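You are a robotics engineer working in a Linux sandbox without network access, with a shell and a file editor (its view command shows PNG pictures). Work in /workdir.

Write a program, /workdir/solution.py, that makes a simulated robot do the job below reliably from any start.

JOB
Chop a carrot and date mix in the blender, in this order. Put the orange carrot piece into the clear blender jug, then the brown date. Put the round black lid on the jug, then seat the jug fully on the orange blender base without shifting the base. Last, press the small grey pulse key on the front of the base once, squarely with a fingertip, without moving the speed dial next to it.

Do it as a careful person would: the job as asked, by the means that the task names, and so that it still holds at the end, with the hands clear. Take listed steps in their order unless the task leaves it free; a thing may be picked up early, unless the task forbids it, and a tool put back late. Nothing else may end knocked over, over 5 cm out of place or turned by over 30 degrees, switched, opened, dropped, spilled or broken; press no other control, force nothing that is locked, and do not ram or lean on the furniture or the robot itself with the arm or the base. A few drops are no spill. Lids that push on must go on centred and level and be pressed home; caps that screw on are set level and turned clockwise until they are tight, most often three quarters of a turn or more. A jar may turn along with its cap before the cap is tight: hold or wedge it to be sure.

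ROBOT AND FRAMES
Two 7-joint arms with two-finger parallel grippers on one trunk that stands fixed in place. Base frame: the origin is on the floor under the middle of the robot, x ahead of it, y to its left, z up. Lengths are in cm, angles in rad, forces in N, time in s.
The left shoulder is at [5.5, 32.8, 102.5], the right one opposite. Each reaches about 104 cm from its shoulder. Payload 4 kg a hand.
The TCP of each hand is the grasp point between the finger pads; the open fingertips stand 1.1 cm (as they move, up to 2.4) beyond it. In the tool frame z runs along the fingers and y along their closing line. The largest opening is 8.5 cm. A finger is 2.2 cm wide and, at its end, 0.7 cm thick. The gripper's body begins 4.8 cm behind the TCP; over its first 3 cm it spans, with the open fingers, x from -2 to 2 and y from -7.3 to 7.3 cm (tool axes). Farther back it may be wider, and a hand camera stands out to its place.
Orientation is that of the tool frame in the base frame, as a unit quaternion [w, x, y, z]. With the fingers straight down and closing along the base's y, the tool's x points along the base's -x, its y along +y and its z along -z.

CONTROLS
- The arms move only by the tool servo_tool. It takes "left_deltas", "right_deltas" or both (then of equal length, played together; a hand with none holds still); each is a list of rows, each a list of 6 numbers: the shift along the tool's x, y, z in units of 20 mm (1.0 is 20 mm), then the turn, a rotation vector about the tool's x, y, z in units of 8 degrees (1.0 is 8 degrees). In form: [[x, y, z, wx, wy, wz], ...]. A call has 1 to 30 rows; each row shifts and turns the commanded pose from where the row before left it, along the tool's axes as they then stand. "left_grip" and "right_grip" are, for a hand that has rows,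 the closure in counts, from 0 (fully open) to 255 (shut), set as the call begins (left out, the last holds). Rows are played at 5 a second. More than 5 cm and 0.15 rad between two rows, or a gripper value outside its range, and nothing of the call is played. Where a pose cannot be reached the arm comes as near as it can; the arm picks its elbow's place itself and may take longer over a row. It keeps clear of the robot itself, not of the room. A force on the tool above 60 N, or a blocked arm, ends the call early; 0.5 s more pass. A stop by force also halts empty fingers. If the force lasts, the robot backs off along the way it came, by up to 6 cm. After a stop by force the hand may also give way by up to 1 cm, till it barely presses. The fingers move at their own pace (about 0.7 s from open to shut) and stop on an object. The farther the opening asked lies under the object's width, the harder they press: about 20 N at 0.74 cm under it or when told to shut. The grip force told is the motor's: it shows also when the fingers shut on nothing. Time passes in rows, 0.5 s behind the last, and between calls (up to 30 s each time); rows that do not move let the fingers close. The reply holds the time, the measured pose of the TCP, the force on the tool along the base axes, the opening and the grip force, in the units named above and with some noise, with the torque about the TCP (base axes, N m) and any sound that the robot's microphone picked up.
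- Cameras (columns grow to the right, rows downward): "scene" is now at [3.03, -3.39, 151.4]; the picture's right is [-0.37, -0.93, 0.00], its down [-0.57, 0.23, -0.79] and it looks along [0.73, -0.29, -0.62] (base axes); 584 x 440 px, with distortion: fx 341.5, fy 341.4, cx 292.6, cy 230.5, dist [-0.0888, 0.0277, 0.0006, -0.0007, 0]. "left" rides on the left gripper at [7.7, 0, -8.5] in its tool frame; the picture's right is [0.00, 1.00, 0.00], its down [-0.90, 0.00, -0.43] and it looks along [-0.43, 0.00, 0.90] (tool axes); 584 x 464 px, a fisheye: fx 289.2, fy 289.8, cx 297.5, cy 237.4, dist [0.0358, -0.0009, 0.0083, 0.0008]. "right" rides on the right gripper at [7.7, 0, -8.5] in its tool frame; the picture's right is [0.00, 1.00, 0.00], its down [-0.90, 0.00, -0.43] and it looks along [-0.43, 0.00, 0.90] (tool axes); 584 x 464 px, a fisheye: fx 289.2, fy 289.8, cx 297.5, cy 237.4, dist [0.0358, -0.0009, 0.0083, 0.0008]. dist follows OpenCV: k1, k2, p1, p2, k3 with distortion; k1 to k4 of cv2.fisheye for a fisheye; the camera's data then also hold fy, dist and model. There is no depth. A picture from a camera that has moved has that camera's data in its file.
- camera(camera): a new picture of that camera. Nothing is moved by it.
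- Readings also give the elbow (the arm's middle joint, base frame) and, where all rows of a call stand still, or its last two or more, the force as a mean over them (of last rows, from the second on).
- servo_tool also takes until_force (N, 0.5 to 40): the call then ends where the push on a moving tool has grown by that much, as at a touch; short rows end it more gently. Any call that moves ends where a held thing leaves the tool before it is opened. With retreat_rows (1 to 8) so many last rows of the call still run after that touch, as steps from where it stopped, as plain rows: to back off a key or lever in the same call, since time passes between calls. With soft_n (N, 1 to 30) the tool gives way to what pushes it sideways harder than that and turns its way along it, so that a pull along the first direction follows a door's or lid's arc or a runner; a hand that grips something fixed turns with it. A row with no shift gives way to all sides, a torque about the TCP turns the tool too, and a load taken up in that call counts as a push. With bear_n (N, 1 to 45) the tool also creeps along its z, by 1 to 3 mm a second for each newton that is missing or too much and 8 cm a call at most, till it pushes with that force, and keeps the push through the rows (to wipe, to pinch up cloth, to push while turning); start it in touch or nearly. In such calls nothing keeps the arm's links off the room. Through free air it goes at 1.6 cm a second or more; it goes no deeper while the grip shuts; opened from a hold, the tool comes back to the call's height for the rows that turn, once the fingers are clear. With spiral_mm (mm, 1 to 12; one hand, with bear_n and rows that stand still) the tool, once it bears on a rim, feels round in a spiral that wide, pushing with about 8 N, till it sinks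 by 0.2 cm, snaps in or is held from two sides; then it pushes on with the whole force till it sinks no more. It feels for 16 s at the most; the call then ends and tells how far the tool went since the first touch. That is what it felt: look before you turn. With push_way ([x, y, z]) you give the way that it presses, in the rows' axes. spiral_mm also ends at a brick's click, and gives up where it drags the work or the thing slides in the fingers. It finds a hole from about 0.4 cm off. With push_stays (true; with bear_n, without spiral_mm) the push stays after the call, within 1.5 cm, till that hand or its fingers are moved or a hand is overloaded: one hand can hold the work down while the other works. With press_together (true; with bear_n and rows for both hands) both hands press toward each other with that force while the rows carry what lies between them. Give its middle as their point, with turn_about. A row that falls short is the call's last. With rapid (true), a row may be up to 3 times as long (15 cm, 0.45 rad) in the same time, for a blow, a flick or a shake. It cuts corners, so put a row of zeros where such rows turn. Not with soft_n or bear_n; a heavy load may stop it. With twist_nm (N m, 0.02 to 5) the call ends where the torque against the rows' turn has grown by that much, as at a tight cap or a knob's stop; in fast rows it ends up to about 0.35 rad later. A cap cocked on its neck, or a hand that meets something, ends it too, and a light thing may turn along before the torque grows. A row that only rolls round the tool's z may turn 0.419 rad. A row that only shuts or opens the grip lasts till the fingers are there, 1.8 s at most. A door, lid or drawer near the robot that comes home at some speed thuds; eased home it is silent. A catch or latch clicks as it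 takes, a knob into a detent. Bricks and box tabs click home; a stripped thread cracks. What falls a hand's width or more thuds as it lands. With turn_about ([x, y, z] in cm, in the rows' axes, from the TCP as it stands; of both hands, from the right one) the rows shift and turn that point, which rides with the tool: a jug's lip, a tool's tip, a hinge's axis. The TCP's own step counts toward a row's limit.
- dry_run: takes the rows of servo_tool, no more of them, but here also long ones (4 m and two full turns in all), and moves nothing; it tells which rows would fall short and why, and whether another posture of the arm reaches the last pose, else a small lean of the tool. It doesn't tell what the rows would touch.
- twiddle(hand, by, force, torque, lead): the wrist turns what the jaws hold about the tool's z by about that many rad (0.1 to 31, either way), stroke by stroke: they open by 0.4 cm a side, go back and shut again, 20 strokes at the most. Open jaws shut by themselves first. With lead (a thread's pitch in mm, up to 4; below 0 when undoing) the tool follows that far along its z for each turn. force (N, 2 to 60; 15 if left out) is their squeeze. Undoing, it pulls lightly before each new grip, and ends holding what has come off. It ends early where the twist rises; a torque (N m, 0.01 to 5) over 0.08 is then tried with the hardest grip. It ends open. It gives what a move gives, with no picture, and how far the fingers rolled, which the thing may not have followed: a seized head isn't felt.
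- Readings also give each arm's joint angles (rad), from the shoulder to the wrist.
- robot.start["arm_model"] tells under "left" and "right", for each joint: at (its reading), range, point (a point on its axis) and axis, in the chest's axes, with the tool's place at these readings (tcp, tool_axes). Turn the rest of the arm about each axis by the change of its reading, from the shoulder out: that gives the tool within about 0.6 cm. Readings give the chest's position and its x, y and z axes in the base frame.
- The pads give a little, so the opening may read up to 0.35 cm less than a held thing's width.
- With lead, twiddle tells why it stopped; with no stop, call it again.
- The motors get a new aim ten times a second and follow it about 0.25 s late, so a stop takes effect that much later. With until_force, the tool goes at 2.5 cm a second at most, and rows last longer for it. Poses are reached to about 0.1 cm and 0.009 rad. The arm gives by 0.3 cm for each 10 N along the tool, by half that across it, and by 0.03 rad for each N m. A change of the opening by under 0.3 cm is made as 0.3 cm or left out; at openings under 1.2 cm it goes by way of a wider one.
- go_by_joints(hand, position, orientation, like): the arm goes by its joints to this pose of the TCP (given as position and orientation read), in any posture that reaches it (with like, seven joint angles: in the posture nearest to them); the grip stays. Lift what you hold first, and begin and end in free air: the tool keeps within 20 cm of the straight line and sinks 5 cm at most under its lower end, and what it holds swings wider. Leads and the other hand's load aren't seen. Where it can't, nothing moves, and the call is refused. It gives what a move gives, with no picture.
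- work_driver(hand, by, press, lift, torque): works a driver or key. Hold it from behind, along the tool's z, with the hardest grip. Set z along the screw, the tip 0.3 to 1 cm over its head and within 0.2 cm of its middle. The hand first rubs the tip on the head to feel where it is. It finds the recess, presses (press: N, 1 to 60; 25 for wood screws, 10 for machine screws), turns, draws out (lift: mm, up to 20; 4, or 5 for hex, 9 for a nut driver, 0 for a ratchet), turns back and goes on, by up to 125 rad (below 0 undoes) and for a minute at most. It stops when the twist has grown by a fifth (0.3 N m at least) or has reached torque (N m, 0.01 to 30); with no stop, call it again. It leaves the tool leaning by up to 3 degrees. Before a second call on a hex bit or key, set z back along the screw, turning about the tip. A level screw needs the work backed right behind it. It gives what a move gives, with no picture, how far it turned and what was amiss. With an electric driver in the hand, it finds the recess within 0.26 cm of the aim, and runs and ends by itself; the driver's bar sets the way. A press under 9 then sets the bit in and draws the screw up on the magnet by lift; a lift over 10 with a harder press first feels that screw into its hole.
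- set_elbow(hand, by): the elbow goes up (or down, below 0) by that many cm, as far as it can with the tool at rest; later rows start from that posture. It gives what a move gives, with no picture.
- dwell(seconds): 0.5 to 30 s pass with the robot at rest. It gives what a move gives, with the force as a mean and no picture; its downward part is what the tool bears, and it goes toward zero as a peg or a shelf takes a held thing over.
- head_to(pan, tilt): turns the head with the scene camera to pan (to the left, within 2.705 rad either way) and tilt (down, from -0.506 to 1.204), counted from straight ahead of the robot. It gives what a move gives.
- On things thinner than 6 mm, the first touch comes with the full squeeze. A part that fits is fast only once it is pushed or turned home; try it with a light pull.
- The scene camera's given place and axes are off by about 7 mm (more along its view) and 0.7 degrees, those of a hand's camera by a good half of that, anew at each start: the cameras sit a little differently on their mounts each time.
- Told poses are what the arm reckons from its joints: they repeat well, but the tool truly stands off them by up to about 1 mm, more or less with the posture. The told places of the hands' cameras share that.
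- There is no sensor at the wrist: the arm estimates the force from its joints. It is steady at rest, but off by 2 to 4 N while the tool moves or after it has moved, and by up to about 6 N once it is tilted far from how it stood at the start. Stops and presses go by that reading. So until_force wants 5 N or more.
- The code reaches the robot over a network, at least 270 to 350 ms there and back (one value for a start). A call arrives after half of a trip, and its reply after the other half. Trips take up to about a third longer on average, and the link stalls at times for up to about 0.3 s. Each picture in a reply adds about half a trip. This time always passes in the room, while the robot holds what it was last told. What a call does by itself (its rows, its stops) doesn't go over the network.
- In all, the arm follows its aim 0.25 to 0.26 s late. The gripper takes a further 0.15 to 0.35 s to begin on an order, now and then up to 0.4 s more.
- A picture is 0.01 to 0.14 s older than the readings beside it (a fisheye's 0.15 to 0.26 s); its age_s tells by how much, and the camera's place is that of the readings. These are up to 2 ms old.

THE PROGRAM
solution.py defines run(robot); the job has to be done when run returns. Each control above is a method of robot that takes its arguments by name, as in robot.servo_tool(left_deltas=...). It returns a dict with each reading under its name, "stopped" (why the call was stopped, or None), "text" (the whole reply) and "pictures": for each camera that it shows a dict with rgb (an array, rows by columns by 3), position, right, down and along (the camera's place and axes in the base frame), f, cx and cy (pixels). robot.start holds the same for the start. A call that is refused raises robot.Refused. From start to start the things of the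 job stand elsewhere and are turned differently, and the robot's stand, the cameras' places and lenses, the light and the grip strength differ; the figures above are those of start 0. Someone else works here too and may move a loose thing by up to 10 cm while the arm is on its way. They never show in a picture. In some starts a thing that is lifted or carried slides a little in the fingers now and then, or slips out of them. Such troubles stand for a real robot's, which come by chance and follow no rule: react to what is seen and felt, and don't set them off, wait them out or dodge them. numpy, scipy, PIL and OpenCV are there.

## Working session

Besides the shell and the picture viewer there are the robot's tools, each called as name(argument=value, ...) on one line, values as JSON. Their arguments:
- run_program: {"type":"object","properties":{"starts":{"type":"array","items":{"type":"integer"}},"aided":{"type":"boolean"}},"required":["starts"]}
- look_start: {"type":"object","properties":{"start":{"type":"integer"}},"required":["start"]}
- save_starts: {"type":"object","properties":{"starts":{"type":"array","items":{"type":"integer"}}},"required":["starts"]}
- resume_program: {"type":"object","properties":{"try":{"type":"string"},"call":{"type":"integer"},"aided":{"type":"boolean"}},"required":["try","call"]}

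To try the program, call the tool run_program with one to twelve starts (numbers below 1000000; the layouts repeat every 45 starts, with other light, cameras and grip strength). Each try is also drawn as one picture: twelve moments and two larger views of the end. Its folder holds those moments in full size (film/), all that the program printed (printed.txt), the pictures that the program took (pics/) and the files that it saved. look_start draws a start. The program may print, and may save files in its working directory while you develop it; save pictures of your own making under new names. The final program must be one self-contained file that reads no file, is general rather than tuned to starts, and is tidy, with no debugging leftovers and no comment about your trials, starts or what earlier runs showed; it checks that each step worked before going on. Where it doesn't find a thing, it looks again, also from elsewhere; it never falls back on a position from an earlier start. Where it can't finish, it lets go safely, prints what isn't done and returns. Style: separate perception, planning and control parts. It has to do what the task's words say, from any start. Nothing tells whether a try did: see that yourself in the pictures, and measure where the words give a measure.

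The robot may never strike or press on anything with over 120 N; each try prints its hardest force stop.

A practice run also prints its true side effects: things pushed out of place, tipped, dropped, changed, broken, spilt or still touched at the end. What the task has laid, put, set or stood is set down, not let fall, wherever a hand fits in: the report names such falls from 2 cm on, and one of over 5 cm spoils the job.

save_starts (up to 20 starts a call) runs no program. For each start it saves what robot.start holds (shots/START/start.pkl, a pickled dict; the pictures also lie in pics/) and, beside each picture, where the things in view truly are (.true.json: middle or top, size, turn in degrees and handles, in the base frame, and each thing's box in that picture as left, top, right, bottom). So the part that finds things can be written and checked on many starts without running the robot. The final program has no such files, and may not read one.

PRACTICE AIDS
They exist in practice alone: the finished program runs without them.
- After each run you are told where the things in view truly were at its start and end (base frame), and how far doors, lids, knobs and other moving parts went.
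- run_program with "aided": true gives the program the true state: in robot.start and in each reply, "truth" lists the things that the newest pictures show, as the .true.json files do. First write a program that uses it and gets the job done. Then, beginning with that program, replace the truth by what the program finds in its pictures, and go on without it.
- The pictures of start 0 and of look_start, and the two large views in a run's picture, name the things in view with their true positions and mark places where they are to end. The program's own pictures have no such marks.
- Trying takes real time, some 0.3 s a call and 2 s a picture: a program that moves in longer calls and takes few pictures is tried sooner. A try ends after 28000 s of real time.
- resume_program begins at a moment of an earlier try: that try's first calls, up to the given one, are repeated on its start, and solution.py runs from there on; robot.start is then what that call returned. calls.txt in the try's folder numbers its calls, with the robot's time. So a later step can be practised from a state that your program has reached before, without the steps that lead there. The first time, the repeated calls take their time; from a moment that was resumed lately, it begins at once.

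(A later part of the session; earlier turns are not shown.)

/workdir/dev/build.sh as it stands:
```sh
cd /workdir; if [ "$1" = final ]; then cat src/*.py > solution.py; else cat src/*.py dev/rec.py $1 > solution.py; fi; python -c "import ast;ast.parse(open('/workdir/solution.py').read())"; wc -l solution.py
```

```bash
cd /workdir && sh dev/build.sh final && awk 'length>120' solution.py; md5sum solution.py; python -m pyflakes solution.py 2>&1 | head -5; diff -r dev/src_038 src | grep '^[<>]' | cut -c1-125
```

```text
2241 solution.py
8cfc49cd69c690af6a2f6717bd636075  solution.py
python3.13: No module named pyflakes
> UPTURN_RISE = 1.55  # the disc lies so much higher when the lid stands on its knob
> def find_loose_lid(view, patch):
>     """The lid either way up; standing on its knob, it is given as if it hovered with its knob up."""
>     match = find_lid(view, patch)
>     support = match.support if match else 0.5
>     if support > 0.7 or patch.lean:
>         return match
>     upturned = find_lid(view, replace(patch, centre=patch.centre + UPTURN_RISE * UP))
>     return (upturned and best_match([upturned], support + 0.2, 2 / 3 * len(ROUND))) or match
> 
> 
> def is_upturned(lid):
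>     return abs(lid.p[2] - COUNTER - UPTURN_RISE) < UPTURN_RISE / 2
> 
> 
<     shades = []
<     for radii in ((2, 4, 5.5, 7), (9.5, 11)):
<         points = lid.at(np.vstack([ROUND * radius + 2 * UP for radius in radii]))
<         shades.append(sample(view.channels, view.project(points))[view.sees(points), GREY])
<     return min(map(len, shades)) > 20 and np.percentile(shades[0], 80) < 0.72 * np.median(shades[1])
>     """Whether what shows at this pose is much darker than all around it, and not a dark red."""
>     rings = (lid.at(np.vstack([ROUND * radius + 2 * UP for radius in radii])) for radii in ((2, 4, 5.5, 7), (9.5, 11)))
>     inside, around = (sample(view.rgb, view.project(points))[view.sees(points)] for points in rings)
>     if min(len(inside), len(around)) <= 20:
>         return False
>     red, green, _ = np.median(inside, 0)
>     return red < 1.2 * green + 2 and np.percentile(inside.mean(1), 80) < 0.72 * np.median(around.mean(1))
<             return find_lid(view, patch)
>             return find_loose_lid(view, patch)
> RIM_OPENING = 5.5
> 
> 
< def set_downs(load):
<     """Bring a load over the place where it was taken, or over a free place near it."""
> def hovers(poses):
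>     """Pass a little above these poses, or above a free place near them."""
<     over = load.home.shifted(3 * UP) @ load.grip.inverse()
<     return Errand([Option([over.shifted(shift)], 0.05 * norm(shift)) for shift in shifts])
>     return Errand([Option([pose.shifted(shift + 3 * UP) for pose in poses], 0.05 * norm(shift)) for shift in shifts])
> 
> 
> def set_downs(load):
>     """Bring a load over the place where it was taken."""
>     return hovers([load.home @ load.grip.inverse()])
> 
> 
> def rim_way(held):
>     """The open hand's way from the lid's raised rim: down to the counter, out from under the rim, and back."""
>     ahead = heading(bearing(held.R[:, 2]))
>     under, before = (held.at_height(COUNTER + 4.5).shifted(-back * ahead) for back in (2.0, 6.5))
>     return [under, before, before.back(5)]
> 
> 
> def rim_grasps(lid):
>     """Reach under the upturned lid's rim and tip it into line with the fingers, such that it can be rolled over."""
>     options = []
>     for yaw, roll in product(all_round(15), both_ways(90)):
>         held, on_edge, over = (tool_pose(lid.p - 4.25 * heading(yaw), yaw, 28 * DEG, share * roll).at_height(height)
>                                for share, height in ((1, COUNTER + 8.3), (0, COUNTER + 14), (-1, COUNTER + 8)))
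>         options.append(Option(rim_way(held)[::-1] + [held, on_edge, over] + rim_way(over)))
>     return Errand(options, RIM_OPENING, {"lid": 0})
> 
> 
> def rim_grip(over):
>     """The pose in the tool frame of the lid that is pinched by its rim, and has its knob up at this tool pose."""
>     up = np.array([0, np.sign(over.R[2, 1]), 0])
>     return Pose(7.3 * UP - LID_DISC[2] / 2 * up, np.column_stack([UP, np.cross(up, UP), up]))
<     def back_out(self):
>     def back_out(self, step=CAREFUL):
<             self.move(way, CAREFUL)
>             self.move(way, step)
<     def let_go(self, opening, way_out):
>     def let_go(self, opening, way_out, step=CAREFUL):
<         self.back_out()
>         self.back_out(step)
>     def turn_lid_over(self):
>         """Take the lid that stands on its knob by its rim, roll it over and set it down again."""
>         errand = rim_grasps(self.things["lid"])
>         arm = self.machine.assign([errand])
>         halt, before, under, held, on_edge, over, *_, away = self.machine.travel(arm, errand)
>         arm.way_out = [before, halt]
>         if arm.move([before, under], SLOW, TOUCH):
>             raise Trouble("a finger met something on the way to the lid")
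>         arm.way_out = rim_way(held)
>         arm.move([held], SLOW)
>         arm.set_opening(0)
>         if not LID_DISC[2] - 0.5 < arm.opening < LID_DISC[2] + 1.3:
>             arm.set_opening(RIM_OPENING)
>             raise Trouble("the fingers missed the lid's rim")
>         self.kitchen.take_away("lid")
>         grip = rim_grip(over)
>         arm.load, arm.way_out = Load("lid", grip, held @ grip, arm.opening), []
>         _, over, _ = self.machine.travel(arm, hovers([on_edge, over, away]))
>         arm.move([over], CAREFUL)
>         arm.load.home = over.shifted(-3 * UP) @ grip
>         arm.lower(4, TOUCH)
>         self.kitchen.expect_below("lid", arm.load.home.p)
>         arm.let_go(RIM_OPENING, rim_way(over), SLOW)
> 
<         arm, poses = self.scout.close_in("lid", partial(lid_grasps, jug=jug))
<         return self.pinch(arm, "lid", poses, (2 * KNOB_RADIUS - 0.8, 2 * KNOB_RADIUS + 0.6))
>         for _ in range(2):
>             arm, poses = self.scout.close_in("lid", partial(lid_grasps, jug=jug))
>             if not is_upturned(self.things["lid"]):
>                 return self.pinch(arm, "lid", poses, (2 * KNOB_RADIUS - 0.8, 2 * KNOB_RADIUS + 0.6))
>             self.turn_lid_over()
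>         raise Trouble("the lid has not stayed with its knob up")
```

```bash
cd /workdir && cp -r src dev/src_041; md5sum solution.py
```

```text
8cfc49cd69c690af6a2f6717bd636075  solution.py
```

run_program(starts=[800011,800057,800106,800158,800205,800254,800306,800356,800405,800453,800502,800549])

```text
start 800011: the program ran to its end; ended at 342 s after 134 calls; force stops 0; side effects: none; picture: runs/041_start800011/film.png
truly, at the start (base frame, cm): carrot piece middle [61.1, -1.4, 86.3], turned 175.0 degrees; blender jar middle [57.4, -49.5, 97.5], turned 130.0 degrees; date middle [66.8, 8.9, 85.8], turned 158.0 degrees; blender lid middle [60.0, -18.9, 87.5], turned 83.0 degrees; blender pulse key middle [65.3, -73.7, 96.4], slid to -0.0 (shut 0.0, open 0.4); blender speed dial middle [65.2, -67.5, 95.7], turned to 0.0 degrees (shut 0.0, open 100.0); blender beater middle [59.1, -48.1, 88.0], turned to -0.0 degrees (shut 0.0, open 360.0); faceted water tumbler middle [76.2, 35.4, 93.8], turned 175.0 degrees; juicer switch middle [73.4, -45.5, 91.5], turned to -0.0 degrees (shut 0.0, open 44.0)
truly, at the end (base frame, cm): carrot piece middle [79.0, -70.1, 105.6], turned 5.0 degrees; blender jar middle [74.0, -71.3, 114.0], turned 108.0 degrees; date middle [78.1, -67.2, 104.1], turned -33.0 degrees; blender lid middle [76.2, -70.5, 127.8], turned 52.0 degrees; blender jar mouth top [76.1, -70.6, 126.5], turned 108.0 degrees; blender pulse key middle [65.3, -73.7, 96.4], slid to -0.0 (shut 0.0, open 0.4); blender speed dial middle [65.2, -67.5, 95.7], turned to 0.0 degrees (shut 0.0, open 100.0); juicer switch middle [73.4, -45.5, 91.5], turned to -0.0 degrees (shut 0.0, open 44.0); centrifugal juicer middle [79.9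, -37.6, 102.9], turned -95.0 degrees; blender beater middle [76.1, -70.6, 104.5], turned to 4328.0 degrees (shut 0.0, open 360.0); steel table spoon middle [79.4, -17.8, 94.1], turned 67.0 degrees; blender middle [76.0, -70.7, 93.9], turned -95.0 degrees; steel table spoon middle [76.2, -12.5, 94.1], turned -5.0 degrees; steel table spoon middle [85.4, -16.4, 94.0], turned 139.0 degrees; faceted water tumbler middle [76.2, 35.4, 93.8], turned 175.0 degrees; centrifugal juicer plug middle [99.7, -29.8, 114.0], turned -95.0 degrees
truly, parts that move: blender pulse key slides from 0 (shut) to 4 (open) mm: -0 at the start, -0 to 4 on the way, -0 at the end; blender speed dial turns from 0 (shut) to 100 (open) degrees: 0 at the start, 0 to 0 on the way, 0 at the end; blender beater turns from 0 (shut) to 360 (open) degrees: -0 at the start, -0 to 4328.2 on the way, 4328 at the end; juicer switch turns from 0 (shut) to 44 (open) degrees: -0 at the start, -0 to -0 on the way, -0 at the end; tin low cupboard door turns from 0 (shut) to 100 (open) degrees: 0 at the start, 0 to 0 on the way, 0 at the end
Trouble: the lid slipped out of the fingers.
Done.

start 800057: the program ran to its end; ended at 297 s after 120 calls; force stops 0; side effects: none; picture: runs/041_start800057/film.png
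truly, at the start (base frame, cm): carrot piece middle [29.8, 51.0, 86.3], turned -133.0 degrees; blender jar middle [65.9, 19.0, 97.5], turned -178.0 degrees; date middle [43.2, 47.0, 85.8], turned -154.0 degrees; blender lid middle [49.5, 36.1, 87.5], turned -133.0 degrees; blender jar mouth top [65.8, 21.2, 109.9], turned -178.0 degrees; blender drive top [94.1, 21.0, 101.5], turned -43.0 degrees; blender speed dial middle [84.9, 14.3, 95.7], turned to 0.0 degrees (shut 0.0, open 100.0); 10 litre water bottle middle [72.5, -27.7, 108.0], turned -133.0 degrees; 20 litre water bottle middle [50.2, -35.7, 111.0], turned -133.0 degrees; faceted water tumbler middle [9.5, 85.2, 93.8], turned -133.0 degrees; faceted water tumbler middle [19.1, 88.0, 93.8], turned -133.0 degrees; steel table spoon middle [46.6, 62.4, 94.1], turned -24.0 degrees; steel table spoon middle [47.7, 56.3, 94.1], turned 48.0 degrees; steel table spoon middle [51.9, 65.4, 94.0], turned -97.0 degrees; faceted water tumbler middle [3.9, 93.5, 93.8], turned -133.0 degrees; faceted water tumbler middle [19.4, 98.0, 93.8], turned -133.0 degrees
truly, at the end (base frame, cm): carrot piece middle [95.2, 18.6, 105.0], turned -53.0 degrees; blender jar middle [92.9, 18.7, 114.0], turned 163.0 degrees; date middle [91.8, 23.6, 104.5], turned -57.0 degrees; blender lid middle [93.5, 21.0, 127.8], turned -142.0 degrees; blender jar mouth top [93.6, 20.8, 126.5], turned 163.0 degrees; blender drive top [94.1, 21.0, 101.5], turned -43.0 degrees; blender pulse key middle [89.9, 10.6, 96.4], slid to -0.0 (shut 0.0, open 0.4); blender speed dial middle [84.9, 14.3, 95.7], turned to 0.0 degrees (shut 0.0, open 100.0); 10 litre water bottle middle [72.5, -27.7, 108.0], turned -133.0 degrees; 20 litre water bottle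 middle [50.2, -35.7, 111.0], turned -133.0 degrees; juicer switch middle [72.4, 34.1, 91.5], turned to -0.0 degrees (shut 0.0, open 44.0); centrifugal juicer middle [70.0, 44.1, 102.9], turned -43.0 degrees; blender beater middle [93.6, 20.8, 104.5], turned to 82.0 degrees (shut 0.0, open 360.0); blender middle [94.0, 21.0, 93.9], turned -43.0 degrees; deep plastic bowl middle [62.1, -58.2, 115.4], turned -133.0 degrees; dish liquid bottle middle [34.3, -44.2, 102.9], turned -103.0 degrees
truly, parts that move: blender speed dial turns from 0 (shut) to 100 (open) degrees: 0 at the start, 0 to 0 on the way, 0 at the end; juicer switch turns from 0 (shut) to 44 (open) degrees: -0 at the start, -0 to -0 on the way, -0 at the end; blender beater turns from 0 (shut) to 360 (open) degrees: -0 at the start, -0 to 85 on the way, 82 at the end; blender pulse key slides from 0 (shut) to 4 (open) mm: -0 at the start, -0 to 4 on the way, -0 at the end
Done.

start 800106: the program ran to its end; ended at 275 s after 113 calls; force stops 0; side effects: none; picture: runs/041_start800106/film.png
truly, at the start (base frame, cm): carrot piece middle [32.3, 48.1, 86.3], turned -133.0 degrees; blender jar middle [68.0, 15.5, 97.5], turned -178.0 degrees; date middle [30.4, 54.5, 85.8], turned 67.0 degrees; blender lid middle [51.9, 32.9, 87.5], turned -133.0 degrees; blender jar mouth top [67.9, 17.8, 109.9], turned -178.0 degrees; blender drive top [96.2, 17.2, 101.5], turned -43.0 degrees; blender speed dial middle [87.0, 10.6, 95.7], turned to 0.0 degrees (shut 0.0, open 100.0); 20 litre water bottle middle [51.5, -38.9, 111.0], turned -133.0 degrees; dish liquid bottle middle [35.5, -47.2, 102.9], turned -103.0 degrees; steel table spoon middle [50.3, 53.1, 94.1], turned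 47.0 degrees; steel table spoon middle [49.3, 59.2, 94.1], turned -25.0 degrees; cutlery basket middle [54.0, 57.0, 91.5], turned -133.0 degrees; steel table spoon middle [59.1, 58.0, 94.0], turned -169.0 degrees; steel table spoon middle [54.7, 62.1, 94.0], turned -97.0 degrees; 10 litre water bottle middle [73.9, -31.2, 108.0], turned -133.0 degrees; centrifugal juicer middle [72.5, 40.6, 102.9], turned -43.0 degrees
truly, at the end (base frame, cm): carrot piece middle [95.7, 14.5, 105.5], turned 84.0 degrees; blender jar middle [95.2, 15.2, 114.0], turned 160.0 degrees; date middle [98.1, 19.6, 104.2], turned -100.0 degrees; blender lid middle [96.1, 17.4, 127.9], turned -145.0 degrees; blender jar mouth top [96.0, 17.3, 126.5], turned 160.0 degrees; blender drive top [96.2, 17.2, 101.5], turned -43.0 degrees; blender pulse key middle [91.9, 6.8, 96.4], slid to -0.0 (shut 0.0, open 0.4); blender speed dial middle [87.0, 10.6, 95.7], turned to 0.0 degrees (shut 0.0, open 100.0); blender beater middle [96.0, 17.3, 104.5], turned to 418.9 degrees (shut 0.0, open 360.0); 10 litre water bottle middle [73.9, -31.2, 108.0], turned -133.0 degrees; juicer switch middle [74.7, 30.6, 91.5], turned to -0.0 degrees (shut 0.0, open 44.0); blender middle [96.2, 17.1, 93.9], turned -43.0 degrees; small pail middle [106.7, -2.3, 103.0], turned -133.0 degrees; centrifugal juicer middle [72.5, 40.6, 102.9], turned -43.0 degrees; milk powder tin middle [106.7, -2.3, 90.7], turned -83.0 degrees
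truly, parts that move: blender speed dial turns from 0 (shut) to 100 (open) degrees: 0 at the start, 0 to 0 on the way, 0 at the end; juicer switch turns from 0 (shut) to 44 (open) degrees: -0 at the start, -0 to -0 on the way, -0 at the end; blender beater turns from 0 (shut) to 360 (open) degrees: -0 at the start, -63.3 to 418.9 on the way, 418.9 at the end; blender pulse key slides from 0 (shut) to 4 (open) mm: -0 at the start, -0 to 4 on the way, -0 at the end; tin low cupboard door turns from 0 (shut) to 100 (open) degrees: 0 at the start, 0 to 0 on the way, 0 at the end
Done.

start 800158: the program ran to its end; ended at 318 s after 126 calls; force stops 0; side effects: none; picture: runs/041_start800158/film.png
truly, at the start (base frame, cm): carrot piece middle [58.9, 3.1, 86.3], turned -178.0 degrees; blender jar middle [61.0, -45.1, 97.5], turned 137.0 degrees; date middle [64.4, 10.0, 85.8], turned 58.0 degrees; blender lid middle [61.9, -21.5, 87.5], turned -178.0 degrees; blender jar mouth top [62.5, -43.5, 109.9], turned 137.0 degrees; blender beater middle [62.5, -43.5, 88.0], turned to -0.0 degrees (shut 0.0, open 360.0); faceted water tumbler middle [69.3, 41.4, 93.8], turned -178.0 degrees; faceted water tumbler middle [71.3, 51.2, 93.8], turned -178.0 degrees; faceted water tumbler middle [78.0, 36.5, 93.8], turned -178.0 degrees; juicer switch middle [76.4, -39.2, 91.5], turned to -0.0 degrees (shut 0.0, open 44.0)
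truly, at the end (base frame, cm): carrot piece middle [80.3, -65.7, 105.0], turned 51.0 degrees; blender jar middle [79.9, -64.7, 114.0], turned 118.0 degrees; date middle [83.5, -61.7, 104.1], turned -66.0 degrees; blender lid middle [82.0, -63.5, 127.8], turned 167.0 degrees; blender jar mouth top [81.9, -63.6, 126.5], turned 118.0 degrees; blender pulse key middle [71.7, -68.2, 96.4], slid to -0.0 (shut 0.0, open 0.4); blender speed dial middle [70.9, -62.1, 95.7], turned to 0.0 degrees (shut 0.0, open 100.0); juicer switch middle [76.4, -39.2, 91.5], turned to -0.0 degrees (shut 0.0, open 44.0); centrifugal juicer middle [81.9, -30.6, 102.9], turned -88.0 degrees; blender beater middle [81.9, -63.6, 104.5], turned to 48.4 degrees (shut 0.0, open 360.0); steel table spoon middle [75.1, -6.1, 94.1], turned 2.0 degrees; blender middle [82.0, -63.9, 93.9], turned -88.0 degrees; centrifugal juicer plug middle [100.6, -20.4, 114.0], turned -88.0 degrees; steel table spoon middle [84.7, -8.9, 94.0], turned 146.0 degrees; faceted water tumbler middle [69.3, 41.4, 93.8], turned -178.0 degrees; centrifugal juicer cord middle [97.7, -21.9, 93.5]
truly, parts that move: blender beater turns from 0 (shut) to 360 (open) degrees: -0 at the start, -0 to 52.7 on the way, 48.4 at the end; juicer switch turns from 0 (shut) to 44 (open) degrees: -0 at the start, -0 to -0 on the way, -0 at the end; blender speed dial turns from 0 (shut) to 100 (open) degrees: 0 at the start, 0 to 0 on the way, 0 at the end; blender pulse key slides from 0 (shut) to 4 (open) mm: -0 at the start, -0 to 4 on the way, -0 at the end; tin low cupboard door turns from 0 (shut) to 100 (open) degrees: 0 at the start, 0 to 0 on the way, 0 at the end
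Done.

start 800205: the program ran to its end; ended at 307 s after 121 calls; force stops 0; side effects: none; picture: runs/041_start800205/film.png
truly, at the start (base frame, cm): carrot piece middle [37.7, 43.7, 86.3], turned -140.0 degrees; blender jar middle [69.5, 7.4, 97.5], turned 175.0 degrees; date middle [51.7, 39.6, 85.8], turned -104.0 degrees; blender lid middle [55.4, 26.4, 87.5], turned -140.0 degrees; blender jar mouth top [69.7, 9.7, 109.9], turned 175.0 degrees; blender drive top [97.8, 6.0, 101.5], turned -50.0 degrees; blender pulse key middle [92.4, -3.9, 96.4], slid to -0.0 (shut 0.0, open 0.4); blender speed dial middle [87.9, 0.4, 95.7], turned to 0.0 degrees (shut 0.0, open 100.0); 20 litre water bottle middle [47.2, -44.9, 111.0], turned -140.0 degrees; steel table spoon middle [56.1, 46.7, 94.1], turned 40.0 degrees; 10 litre water bottle middle [70.3, -39.7, 108.0], turned -140.0 degrees; steel table spoon middle [55.7, 52.9, 94.1], turned -32.0 degrees; steel table spoon middle [62.2, 45.3, 94.1], turned 112.0 degrees; dish liquid bottle middle [30.3, -51.4, 102.9], turned -110.0 degrees; cutlery basket middle [60.2, 50.2, 91.5], turned -140.0 degrees; steel table spoon middle [65.3, 50.6, 94.0], turned -176.0 degrees
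truly, at the end (base frame, cm): carrot piece middle [97.4, 7.8, 105.5], turned -24.0 degrees; blender jar middle [96.3, 4.2, 114.0], turned 141.0 degrees; date middle [94.4, 7.5, 104.3], turned -123.0 degrees; blender lid middle [97.8, 6.1, 127.9], turned 179.0 degrees; blender jar mouth top [97.7, 6.0, 126.5], turned 141.0 degrees; blender drive top [97.8, 6.0, 101.5], turned -50.0 degrees; blender pulse key middle [92.4, -3.9, 96.4], slid to -0.0 (shut 0.0, open 0.4); blender speed dial middle [87.9, 0.4, 95.7], turned to 0.0 degrees (shut 0.0, open 100.0); juicer switch middle [77.9, 21.7, 91.5], turned to -0.0 degrees (shut 0.0, open 44.0); blender beater middle [97.7, 6.0, 104.5], turned to 14450.0 degrees (shut 0.0, open 360.0); centrifugal juicer middle [76.7, 31.8, 102.9], turned -50.0 degrees; blender middle [97.7, 5.9, 93.9], turned -50.0 degrees; centrifugal juicer plug middle [84.9, 51.5, 114.0], turned -50.0 degrees; steel table spoon middle [62.2, 45.3, 94.1], turned 112.0 degrees; steel table spoon middle [56.1, 46.7, 94.1], turned 40.0 degrees; centrifugal juicer cord middle [83.6, 48.5, 93.5]
truly, parts that move: blender pulse key slides from 0 (shut) to 4 (open) mm: -0 at the start, -0 to 4 on the way, -0 at the end; blender speed dial turns from 0 (shut) to 100 (open) degrees: 0 at the start, 0 to 0 on the way, 0 at the end; tin low cupboard door turns from 0 (shut) to 100 (open) degrees: 0 at the start, 0 to 0 on the way, 0 at the end; juicer switch turns from 0 (shut) to 44 (open) degrees: -0 at the start, -0 to -0 on the way, -0 at the end; blender beater turns from 0 (shut) to 360 (open) degrees: -0 at the start, -0 to 14450 on the way, 14450 at the end; end high cupboard door turns from 0 (shut) to 100 (open) degrees: 0 at the start, 0 to 0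 on the way, 0 at the end
Done.

start 800254: the program ran to its end; ended at 362 s after 137 calls; force stops 0; side effects: none; picture: runs/041_start800254/film.png
truly, at the start (base frame, cm): carrot piece middle [56.9, 5.7, 86.3], turned 178.0 degrees; blender jar middle [55.7, -42.6, 97.5], turned 133.0 degrees; date middle [67.3, 1.3, 85.8], turned 38.0 degrees; blender lid middle [56.3, -16.9, 87.5], turned 92.0 degrees; blender jar mouth top [57.4, -41.1, 109.9], turned 133.0 degrees; blender drive top [75.5, -62.8, 101.5], turned -92.0 degrees; blender beater middle [57.4, -41.1, 88.0], turned to -0.0 degrees (shut 0.0, open 360.0); faceted water tumbler middle [69.9, 43.2, 93.8], turned 178.0 degrees; juicer switch middle [71.5, -37.8, 91.5], turned to -0.0 degrees (shut 0.0, open 44.0); faceted water tumbler middle [72.5, 52.8, 93.8], turned 178.0 degrees; faceted water tumbler middle [78.2, 37.7, 93.8], turned 178.0 degrees
truly, at the end (base frame, cm): carrot piece middle [75.5, -66.0, 106.1], turned -95.0 degrees; blender jar middle [73.4, -63.9, 114.0], turned 109.0 degrees; date middle [77.8, -60.5, 104.1], turned 131.0 degrees; blender lid middle [75.7, -63.2, 127.8], turned -7.0 degrees; blender drive top [75.5, -62.8, 101.5], turned -92.0 degrees; blender pulse key middle [64.9, -66.4, 96.4], slid to -0.0 (shut 0.0, open 0.4); blender speed dial middle [64.5, -60.2, 95.7], turned to 0.0 degrees (shut 0.0, open 100.0); blender beater middle [75.6, -63.2, 104.5], turned to 14555.5 degrees (shut 0.0, open 360.0); small pail middle [67.7, -83.5, 103.0], turned 178.0 degrees; 10 litre water bottle middle [24.4, -77.8, 108.0], turned 178.0 degrees; blender middle [75.4, -62.8, 93.9], turned -92.0 degrees; faceted water tumbler middle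 [69.9, 43.2, 93.8], turned 178.0 degrees; milk powder tin middle [67.7, -83.5, 90.7], turned -132.0 degrees; faceted water tumbler middle [72.5, 52.8, 93.8], turned 178.0 degrees; juicer switch middle [71.5, -37.8, 91.5], turned to -0.0 degrees (shut 0.0, open 44.0); faceted water tumbler middle [78.2, 37.7, 93.8], turned 178.0 degrees
truly, parts that move: blender beater turns from 0 (shut) to 360 (open) degrees: -0 at the start, -0 to 14555.5 on the way, 14555.5 at the end; juicer switch turns from 0 (shut) to 44 (open) degrees: -0 at the start, -0 to -0 on the way, -0 at the end; blender speed dial turns from 0 (shut) to 100 (open) degrees: 0 at the start, 0 to 0 on the way, 0 at the end; blender pulse key slides from 0 (shut) to 4 (open) mm: -0 at the start, -0 to 4 on the way, -0 at the end
Done.

start 800306: the program ran to its end; ended at 348 s after 134 calls; force stops 0; side effects: none; picture: runs/041_start800306/film.png
truly, at the start (base frame, cm): carrot piece middle [51.1, -37.5, 86.3], turned 139.0 degrees; blender jar middle [20.1, -74.5, 97.5], turned 94.0 degrees; date middle [58.2, -43.9, 85.8], turned -136.0 degrees; blender lid middle [36.8, -57.7, 87.5], turned 139.0 degrees; steel table spoon middle [56.9, -55.3, 94.1], turned -41.0 degrees; steel table spoon middle [56.5, -61.5, 94.1], turned 31.0 degrees; cutlery basket middle [61.0, -58.8, 91.5], turned 139.0 degrees; steel table spoon middle [66.1, -59.2, 94.0], turned 175.0 degrees; steel table spoon middle [62.1, -63.8, 94.0], turned 103.0 degrees
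truly, at the end (base frame, cm): carrot piece middle [25.3, -102.5, 105.4], turned -178.0 degrees; blender jar middle [20.6, -101.8, 114.0], turned 64.0 degrees; date middle [24.8, -106.0, 104.0], turned 29.0 degrees; blender lid middle [22.5, -102.9, 127.8], turned 111.0 degrees; blender drive top [23.0, -102.6, 101.5], turned -131.0 degrees; blender pulse key middle [12.5, -98.8, 96.4], slid to -0.0 (shut 0.0, open 0.4); blender speed dial middle [16.0, -93.7, 95.7], turned to 0.0 degrees (shut 0.0, open 100.0); blender beater middle [22.6, -102.8, 104.5], turned to 9959.5 degrees (shut 0.0, open 360.0); blender middle [22.9, -102.6, 93.9], turned -131.0 degrees; juicer switch middle [35.5, -80.6, 91.5], turned to -0.0 degrees (shut 0.0, open 44.0); 10 litre water bottle middle [-26.3, -82.5, 108.0], turned 139.0 degrees; small pail middle [4.0, -113.9, 103.0], turned 139.0 degrees; centrifugal juicer middle [45.3, -77.9, 102.9], turned -131.0 degrees
truly, parts that move: blender speed dial turns from 0 (shut) to 100 (open) degrees: 0 at the start, 0 to 0 on the way, 0 at the end; blender pulse key slides from 0 (shut) to 4 (open) mm: -0 at the start, -0 to 4 on the way, -0 at the end; juicer switch turns from 0 (shut) to 44 (open) degrees: -0 at the start, -0 to -0 on the way, -0 at the end; tin low cupboard door turns from 0 (shut) to 100 (open) degrees: 0 at the start, 0 to 0 on the way, 0 at the end; blender beater turns from 0 (shut) to 360 (open) degrees: -0 at the start, -0 to 9959.5 on the way, 9959.5 at the end
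Trouble: the lid slipped out of the fingers.
Done.

start 800356: the program ran to its end; ended at 288 s after 117 calls; force stops 0; side effects: none; picture: runs/041_start800356/film.png
truly, at the start (base frame, cm): carrot piece middle [57.2, 11.8, 86.3], turned -173.0 degrees; blender jar middle [63.5, -36.0, 97.5], turned 142.0 degrees; date middle [67.1, 14.4, 85.8], turned 80.0 degrees; blender lid middle [62.4, -12.4, 87.5], turned -173.0 degrees; blender drive top [86.2, -52.9, 101.5], turned -83.0 degrees; blender speed dial middle [74.9, -52.0, 95.7], turned to 0.0 degrees (shut 0.0, open 100.0); faceted water tumbler middle [64.3, 50.9, 93.8], turned -173.0 degrees; blender beater middle [64.9, -34.3, 88.0], turned to -0.0 degrees (shut 0.0, open 360.0); 20 litre water bottle middle [15.9, -67.1, 111.0], turned -173.0 degrees; faceted water tumbler middle [73.4, 46.8, 93.8], turned -173.0 degrees; 10 litre water bottle middle [38.0, -75.6, 108.0], turned -173.0 degrees; faceted water tumbler middle [65.4, 60.9, 93.8], turned -173.0 degrees
truly, at the end (base frame, cm): carrot piece middle [88.9, -53.9, 106.4], turned -44.0 degrees; blender jar middle [84.5, -54.8, 114.0], turned 148.0 degrees; date middle [87.2, -55.5, 104.4], turned 88.0 degrees; blender lid middle [85.6, -52.7, 127.9], turned -141.0 degrees; blender jar mouth top [85.7, -52.8, 126.5], turned 148.0 degrees; blender drive top [86.2, -52.9, 101.5], turned -83.0 degrees; blender pulse key middle [76.2, -58.1, 96.4], slid to -0.0 (shut 0.0, open 0.4); blender speed dial middle [74.9, -52.0, 95.7], turned to 0.0 degrees (shut 0.0, open 100.0); juicer switch middle [78.4, -28.8, 91.5], turned to -0.0 degrees (shut 0.0, open 44.0); blender beater middle [85.7, -52.8, 104.5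], turned to 129.3 degrees (shut 0.0, open 360.0); centrifugal juicer middle [83.1, -19.8, 102.9], turned -83.0 degrees; blender middle [86.1, -52.9, 93.9], turned -83.0 degrees; faceted water tumbler middle [64.3, 50.9, 93.8], turned -173.0 degrees; faceted water tumbler middle [73.4, 46.8, 93.8], turned -173.0 degrees; faceted water tumbler middle [65.4, 60.9, 93.8], turned -173.0 degrees; 10 litre water bottle middle [38.0, -75.6, 108.0], turned -173.0 degrees
truly, parts that move: blender speed dial turns from 0 (shut) to 100 (open) degrees: 0 at the start, 0 to 0 on the way, 0 at the end; blender beater turns from 0 (shut) to 360 (open) degrees: -0 at the start, -1.2 to 130.4 on the way, 129.3 at the end; juicer switch turns from 0 (shut) to 44 (open) degrees: -0 at the start, -0 to -0 on the way, -0 at the end; blender pulse key slides from 0 (shut) to 4 (open) mm: -0 at the start, -0 to 4 on the way, -0 at the end; tin low cupboard door turns from 0 (shut) to 100 (open) degrees: 0 at the start, 0 to 0 on the way, 0 at the end
Done.

start 800405: the program ran to its end; ended at 272 s after 107 calls; force stops 0; side effects: none; picture: runs/041_start800405/film.png
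truly, at the start (base frame, cm): carrot piece middle [27.2, 49.5, 86.3], turned -128.0 degrees; blender jar middle [65.6, 20.2, 97.5], turned -173.0 degrees; date middle [25.5, 56.5, 85.8], turned -130.0 degrees; blender lid middle [48.0, 36.1, 87.5], turned -128.0 degrees; blender jar mouth top [65.3, 22.4, 109.9], turned -173.0 degrees; blender drive top [93.6, 24.4, 101.5], turned -38.0 degrees; blender pulse key middle [90.2, 13.7, 96.4], slid to -0.0 (shut 0.0, open 0.4); blender speed dial middle [85.0, 17.0, 95.7], turned to 0.0 degrees (shut 0.0, open 100.0); 20 litre water bottle middle [54.1, -35.5, 111.0], turned -128.0 degrees; dish liquid bottle middle [38.8, -45.1, 102.9], turned -98.0 degrees; steel table spoon middle [44.7, 56.0, 94.1], turned 52.0 degrees; steel table spoon middle [50.9, 55.9, 94.1], turned 124.0 degrees; steel table spoon middle [43.1, 62.1, 94.1], turned -20.0 degrees; steel table spoon middle [53.0, 61.7, 94.0], turned -164.0 degrees; cutlery basket middle [48.0, 60.3, 91.5], turned -128.0 degrees; centrifugal juicer middle [67.8, 45.5, 102.9], turned -38.0 degrees
truly, at the end (base frame, cm): carrot piece middle [92.4, 22.9, 105.5], turned -116.0 degrees; blender jar middle [93.3, 22.2, 114.0], turned 177.0 degrees; date middle [93.9, 20.6, 104.3], turned 2.0 degrees; blender lid middle [93.4, 24.6, 127.8], turned -149.0 degrees; blender jar mouth top [93.4, 24.5, 126.5], turned 177.0 degrees; blender drive top [93.6, 24.4, 101.5], turned -38.0 degrees; blender pulse key middle [90.2, 13.7, 96.4], slid to -0.0 (shut 0.0, open 0.4); blender speed dial middle [85.0, 17.0, 95.7], turned to 0.0 degrees (shut 0.0, open 100.0); 20 litre water bottle middle [54.1, -35.5, 111.0], turned -128.0 degrees; dish liquid bottle middle [38.8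, -45.1, 102.9], turned -98.0 degrees; juicer switch middle [71.0, 35.8, 91.5], turned to -0.0 degrees (shut 0.0, open 44.0); blender middle [93.5, 24.3, 93.9], turned -38.0 degrees; 10 litre water bottle middle [75.7, -25.8, 108.0], turned -128.0 degrees; small pail middle [105.7, 5.9, 103.0], turned -128.0 degrees; centrifugal juicer middle [67.8, 45.5, 102.9], turned -38.0 degrees; deep plastic bowl middle [67.6, -57.0, 115.4], turned -128.0 degrees
truly, parts that move: blender pulse key slides from 0 (shut) to 4 (open) mm: -0 at the start, -0 to 4 on the way, -0 at the end; blender speed dial turns from 0 (shut) to 100 (open) degrees: 0 at the start, 0 to 0 on the way, 0 at the end; juicer switch turns from 0 (shut) to 44 (open) degrees: -0 at the start, -0 to -0 on the way, -0 at the end; blender beater turns from 0 (shut) to 360 (open) degrees: -0 at the start, -12.1 to 14540.6 on the way, 14540.6 at the end
Done.

start 800453: the program ran to its end; ended at 338 s after 134 calls; force stops 0; side effects: none; picture: runs/041_start800453/film.png
truly, at the start (base frame, cm): carrot piece middle [57.4, -2.9, 86.3], turned 177.0 degrees; blender jar middle [55.8, -51.2, 97.5], turned 132.0 degrees; date middle [56.5, 4.8, 85.8], turned 52.0 degrees; blender lid middle [58.5, -27.7, 87.5], turned 177.0 degrees; blender pulse key middle [64.7, -75.0, 96.4], slid to -0.0 (shut 0.0, open 0.4); blender speed dial middle [64.4, -68.8, 95.7], turned to 0.0 degrees (shut 0.0, open 100.0); blender beater middle [57.5, -49.6, 88.0], turned to -0.0 degrees (shut 0.0, open 360.0); faceted water tumbler middle [70.8, 34.5, 93.8], turned 177.0 degrees; faceted water tumbler middle [73.5, 44.1, 93.8], turned 177.0 degrees; juicer switch middle [71.6, -46.5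, 91.5], turned to -0.0 degrees (shut 0.0, open 44.0); steel table spoon middle [72.9, -13.3, 94.1], turned -3.0 degrees; steel table spoon middle [76.4, -18.5, 94.1], turned 69.0 degrees
truly, at the end (base frame, cm): carrot piece middle [74.0, -73.5, 105.0], turned 67.0 degrees; blender jar middle [73.2, -72.6, 114.0], turned 106.0 degrees; date middle [73.9, -75.7, 104.1], turned -30.0 degrees; blender lid middle [75.5, -71.9, 127.8], turned 138.0 degrees; blender drive top [75.4, -71.5, 101.5], turned -93.0 degrees; blender pulse key middle [64.7, -75.0, 96.4], slid to -0.0 (shut 0.0, open 0.4); blender speed dial middle [64.4, -68.8, 95.7], turned to 0.0 degrees (shut 0.0, open 100.0); blender beater middle [75.4, -72.0, 104.5], turned to 52.9 degrees (shut 0.0, open 360.0); small pail middle [67.4, -92.2, 103.0], turned 177.0 degrees; 10 litre water bottle middle [24.1, -86.0, 108.0], turned 177.0 degrees; faceted water tumbler middle [70.8, 34.5, 93.8], turned 177.0 degrees; blender middle [75.3, -71.5, 93.9], turned -93.0 degrees; milk powder tin middle [67.4, -92.2, 90.7], turned -133.0 degrees; faceted water tumbler middle [73.5, 44.1, 93.8], turned 177.0 degrees; juicer switch middle [71.6, -46.5, 91.5], turned to -0.0 degrees (shut 0.0, open 44.0)
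truly, parts that move: blender pulse key slides from 0 (shut) to 4 (open) mm: -0 at the start, -0 to 4 on the way, -0 at the end; blender speed dial turns from 0 (shut) to 100 (open) degrees: 0 at the start, 0 to 0 on the way, 0 at the end; blender beater turns from 0 (shut) to 360 (open) degrees: -0 at the start, -0 to 55.1 on the way, 52.9 at the end; juicer switch turns from 0 (shut) to 44 (open) degrees: -0 at the start, -0 to -0 on the way, -0 at the end
Done.

start 800502: the program ran to its end; ended at 336 s after 129 calls; force stops 0; side effects: none; picture: runs/041_start800502/film.png
truly, at the start (base frame, cm): carrot piece middle [52.6, -35.8, 86.3], turned 138.0 degrees; blender jar middle [21.1, -72.4, 97.5], turned 93.0 degrees; date middle [48.6, -48.8, 85.8], turned -93.0 degrees; blender lid middle [36.5, -54.6, 87.5], turned 144.0 degrees; cutlery basket middle [62.1, -57.2, 91.5], turned 138.0 degrees; steel table spoon middle [67.3, -57.7, 94.0], turned 174.0 degrees
truly, at the end (base frame, cm): carrot piece middle [21.0, -101.8, 105.0], turned -152.0 degrees; blender jar middle [21.5, -99.5, 114.0], turned 62.0 degrees; date middle [25.2, -103.7, 104.2], turned 11.0 degrees; blender lid middle [23.6, -100.7, 127.9], turned 112.0 degrees; blender drive top [23.6, -100.5, 101.5], turned -132.0 degrees; blender pulse key middle [13.1, -96.6, 96.4], slid to -0.0 (shut 0.0, open 0.4); blender speed dial middle [16.7, -91.5, 95.7], turned to 0.0 degrees (shut 0.0, open 100.0); blender beater middle [23.5, -100.6, 104.5], turned to 1702.2 degrees (shut 0.0, open 360.0); blender middle [23.5, -100.5, 93.9], turned -132.0 degrees; small pail middle [4.4, -111.6, 103.0], turned 138.0 degrees; juicer switch middle [36.3, -78.6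, 91.5], turned to -0.0 degrees (shut 0.0, open 44.0); 10 litre water bottle middle [-25.5, -79.7, 108.0], turned 138.0 degrees
truly, parts that move: blender pulse key slides from 0 (shut) to 4 (open) mm: -0 at the start, -0 to 4 on the way, -0 at the end; blender speed dial turns from 0 (shut) to 100 (open) degrees: 0 at the start, 0 to 0 on the way, 0 at the end; juicer switch turns from 0 (shut) to 44 (open) degrees: -0 at the start, -0 to -0 on the way, -0 at the end; tin low cupboard door turns from 0 (shut) to 100 (open) degrees: 0 at the start, 0 to 0 on the way, 0 at the end; blender beater turns from 0 (shut) to 360 (open) degrees: -0 at the start, -91.8 to 1702.2 on the way, 1702.2 at the end
Done.

start 800549: the program ran to its end; ended at 279 s after 116 calls; force stops 0; side effects: none; picture: runs/041_start800549/film.png
truly, at the start (base frame, cm): carrot piece middle [62.3, 9.5, 86.3], turned -177.0 degrees; blender jar middle [65.5, -38.7, 97.5], turned 138.0 degrees; date middle [70.4, 4.8, 85.8], turned 176.0 degrees; blender lid middle [65.9, -15.0, 87.5], turned -177.0 degrees; blender jar mouth top [67.0, -37.0, 109.9], turned 138.0 degrees; blender drive top [87.0, -57.0, 101.5], turned -87.0 degrees; blender speed dial middle [75.8, -55.4, 95.7], turned to 0.0 degrees (shut 0.0, open 100.0); blender beater middle [67.0, -37.0, 88.0], turned to -0.0 degrees (shut 0.0, open 360.0); 20 litre water bottle middle [15.9, -66.5, 111.0], turned -177.0 degrees; faceted water tumbler middle [72.0, 48.1, 93.8], turned -177.0 degrees; 10 litre water bottle middle [37.4, -76.5, 108.0], turned -177.0 degrees
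truly, at the end (base frame, cm): carrot piece middle [85.7, -54.2, 105.8], turned 125.0 degrees; blender jar middle [85.5, -58.6, 114.0], turned 142.0 degrees; date middle [83.2, -57.7, 104.2], turned -81.0 degrees; blender lid middle [86.8, -56.7, 127.8], turned -173.0 degrees; blender jar mouth top [86.9, -56.8, 126.5], turned 142.0 degrees; blender drive top [87.0, -57.0, 101.5], turned -87.0 degrees; blender pulse key middle [76.7, -61.5, 96.4], slid to -0.0 (shut 0.0, open 0.4); blender speed dial middle [75.8, -55.4, 95.7], turned to 0.0 degrees (shut 0.0, open 100.0); juicer switch middle [80.8, -32.4, 91.5], turned to -0.0 degrees (shut 0.0, open 44.0); blender beater middle [86.9, -56.8, 104.5], turned to 10563.9 degrees (shut 0.0, open 360.0); blender middle [86.9, -57.0, 93.9], turned -87.0 degrees; centrifugal juicer middle [86.1, -23.7, 102.9], turned -87.0 degrees; faceted water tumbler middle [72.0, 48.1, 93.8], turned -177.0 degrees; 10 litre water bottle middle [37.4, -76.5, 108.0], turned -177.0 degrees; small pail middle [81.1, -78.3, 103.0], turned -177.0 degrees; steel table spoon middle [82.8, -4.2, 94.1], turned 75.0 degrees
truly, parts that move: blender speed dial turns from 0 (shut) to 100 (open) degrees: 0 at the start, 0 to 0 on the way, 0 at the end; blender beater turns from 0 (shut) to 360 (open) degrees: -0 at the start, -0 to 10563.9 on the way, 10563.9 at the end; juicer switch turns from 0 (shut) to 44 (open) degrees: -0 at the start, -0 to -0 on the way, -0 at the end; blender pulse key slides from 0 (shut) to 4 (open) mm: -0 at the start, -0 to 4 on the way, -0 at the end
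Done.
```

View /workdir/runs/041_start800306/film.png

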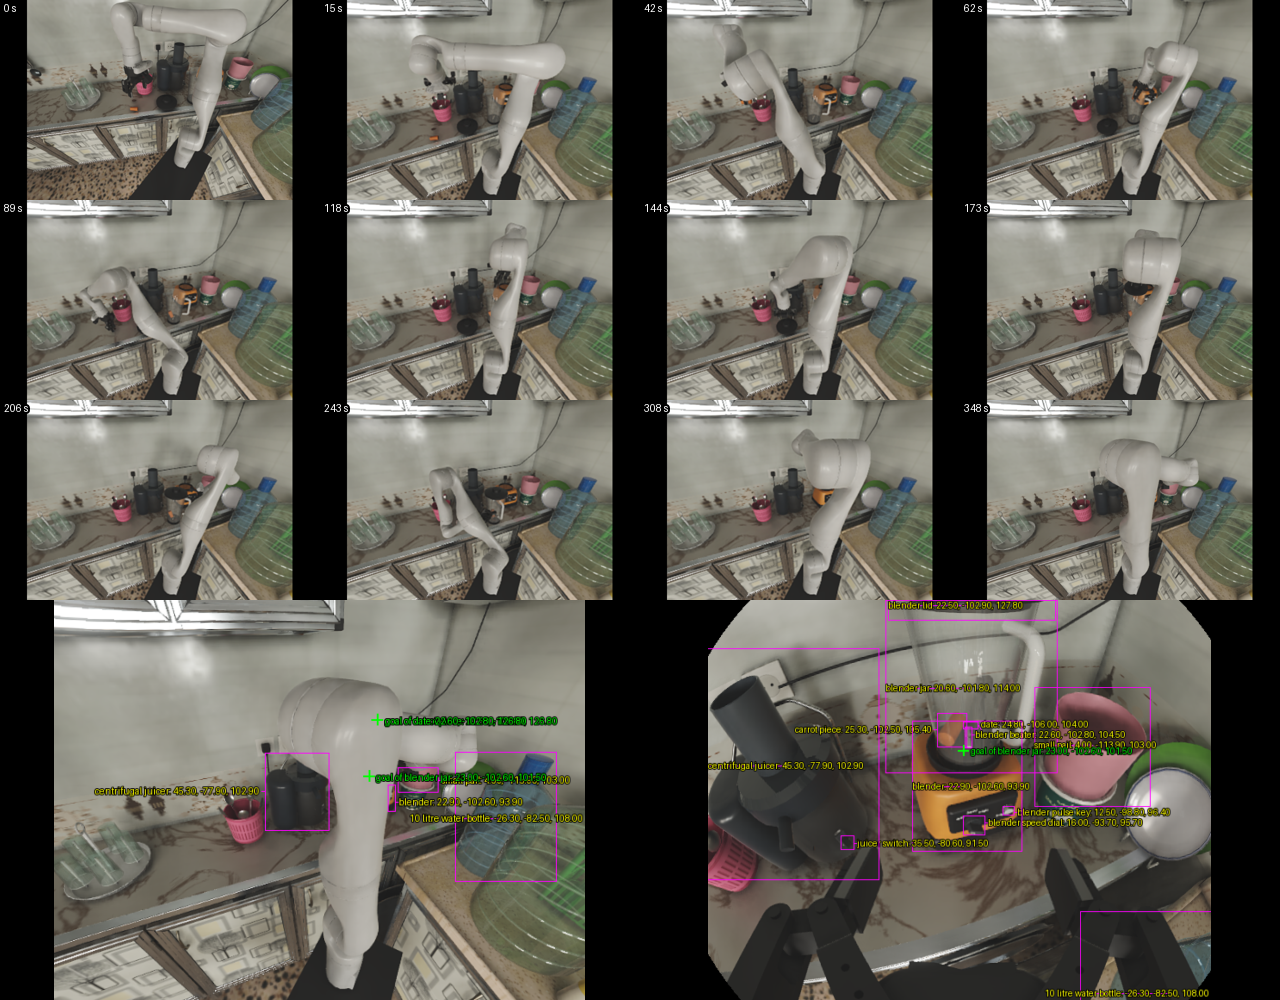

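```bash
cd /workdir; md5sum solution.py; grep -n -i 'truth\|open(\|pickle\|imwrite\|import os\|TODO' solution.py; grep -c 'print(' solution.py
```

```text
8cfc49cd69c690af6a2f6717bd636075  solution.py
4
```

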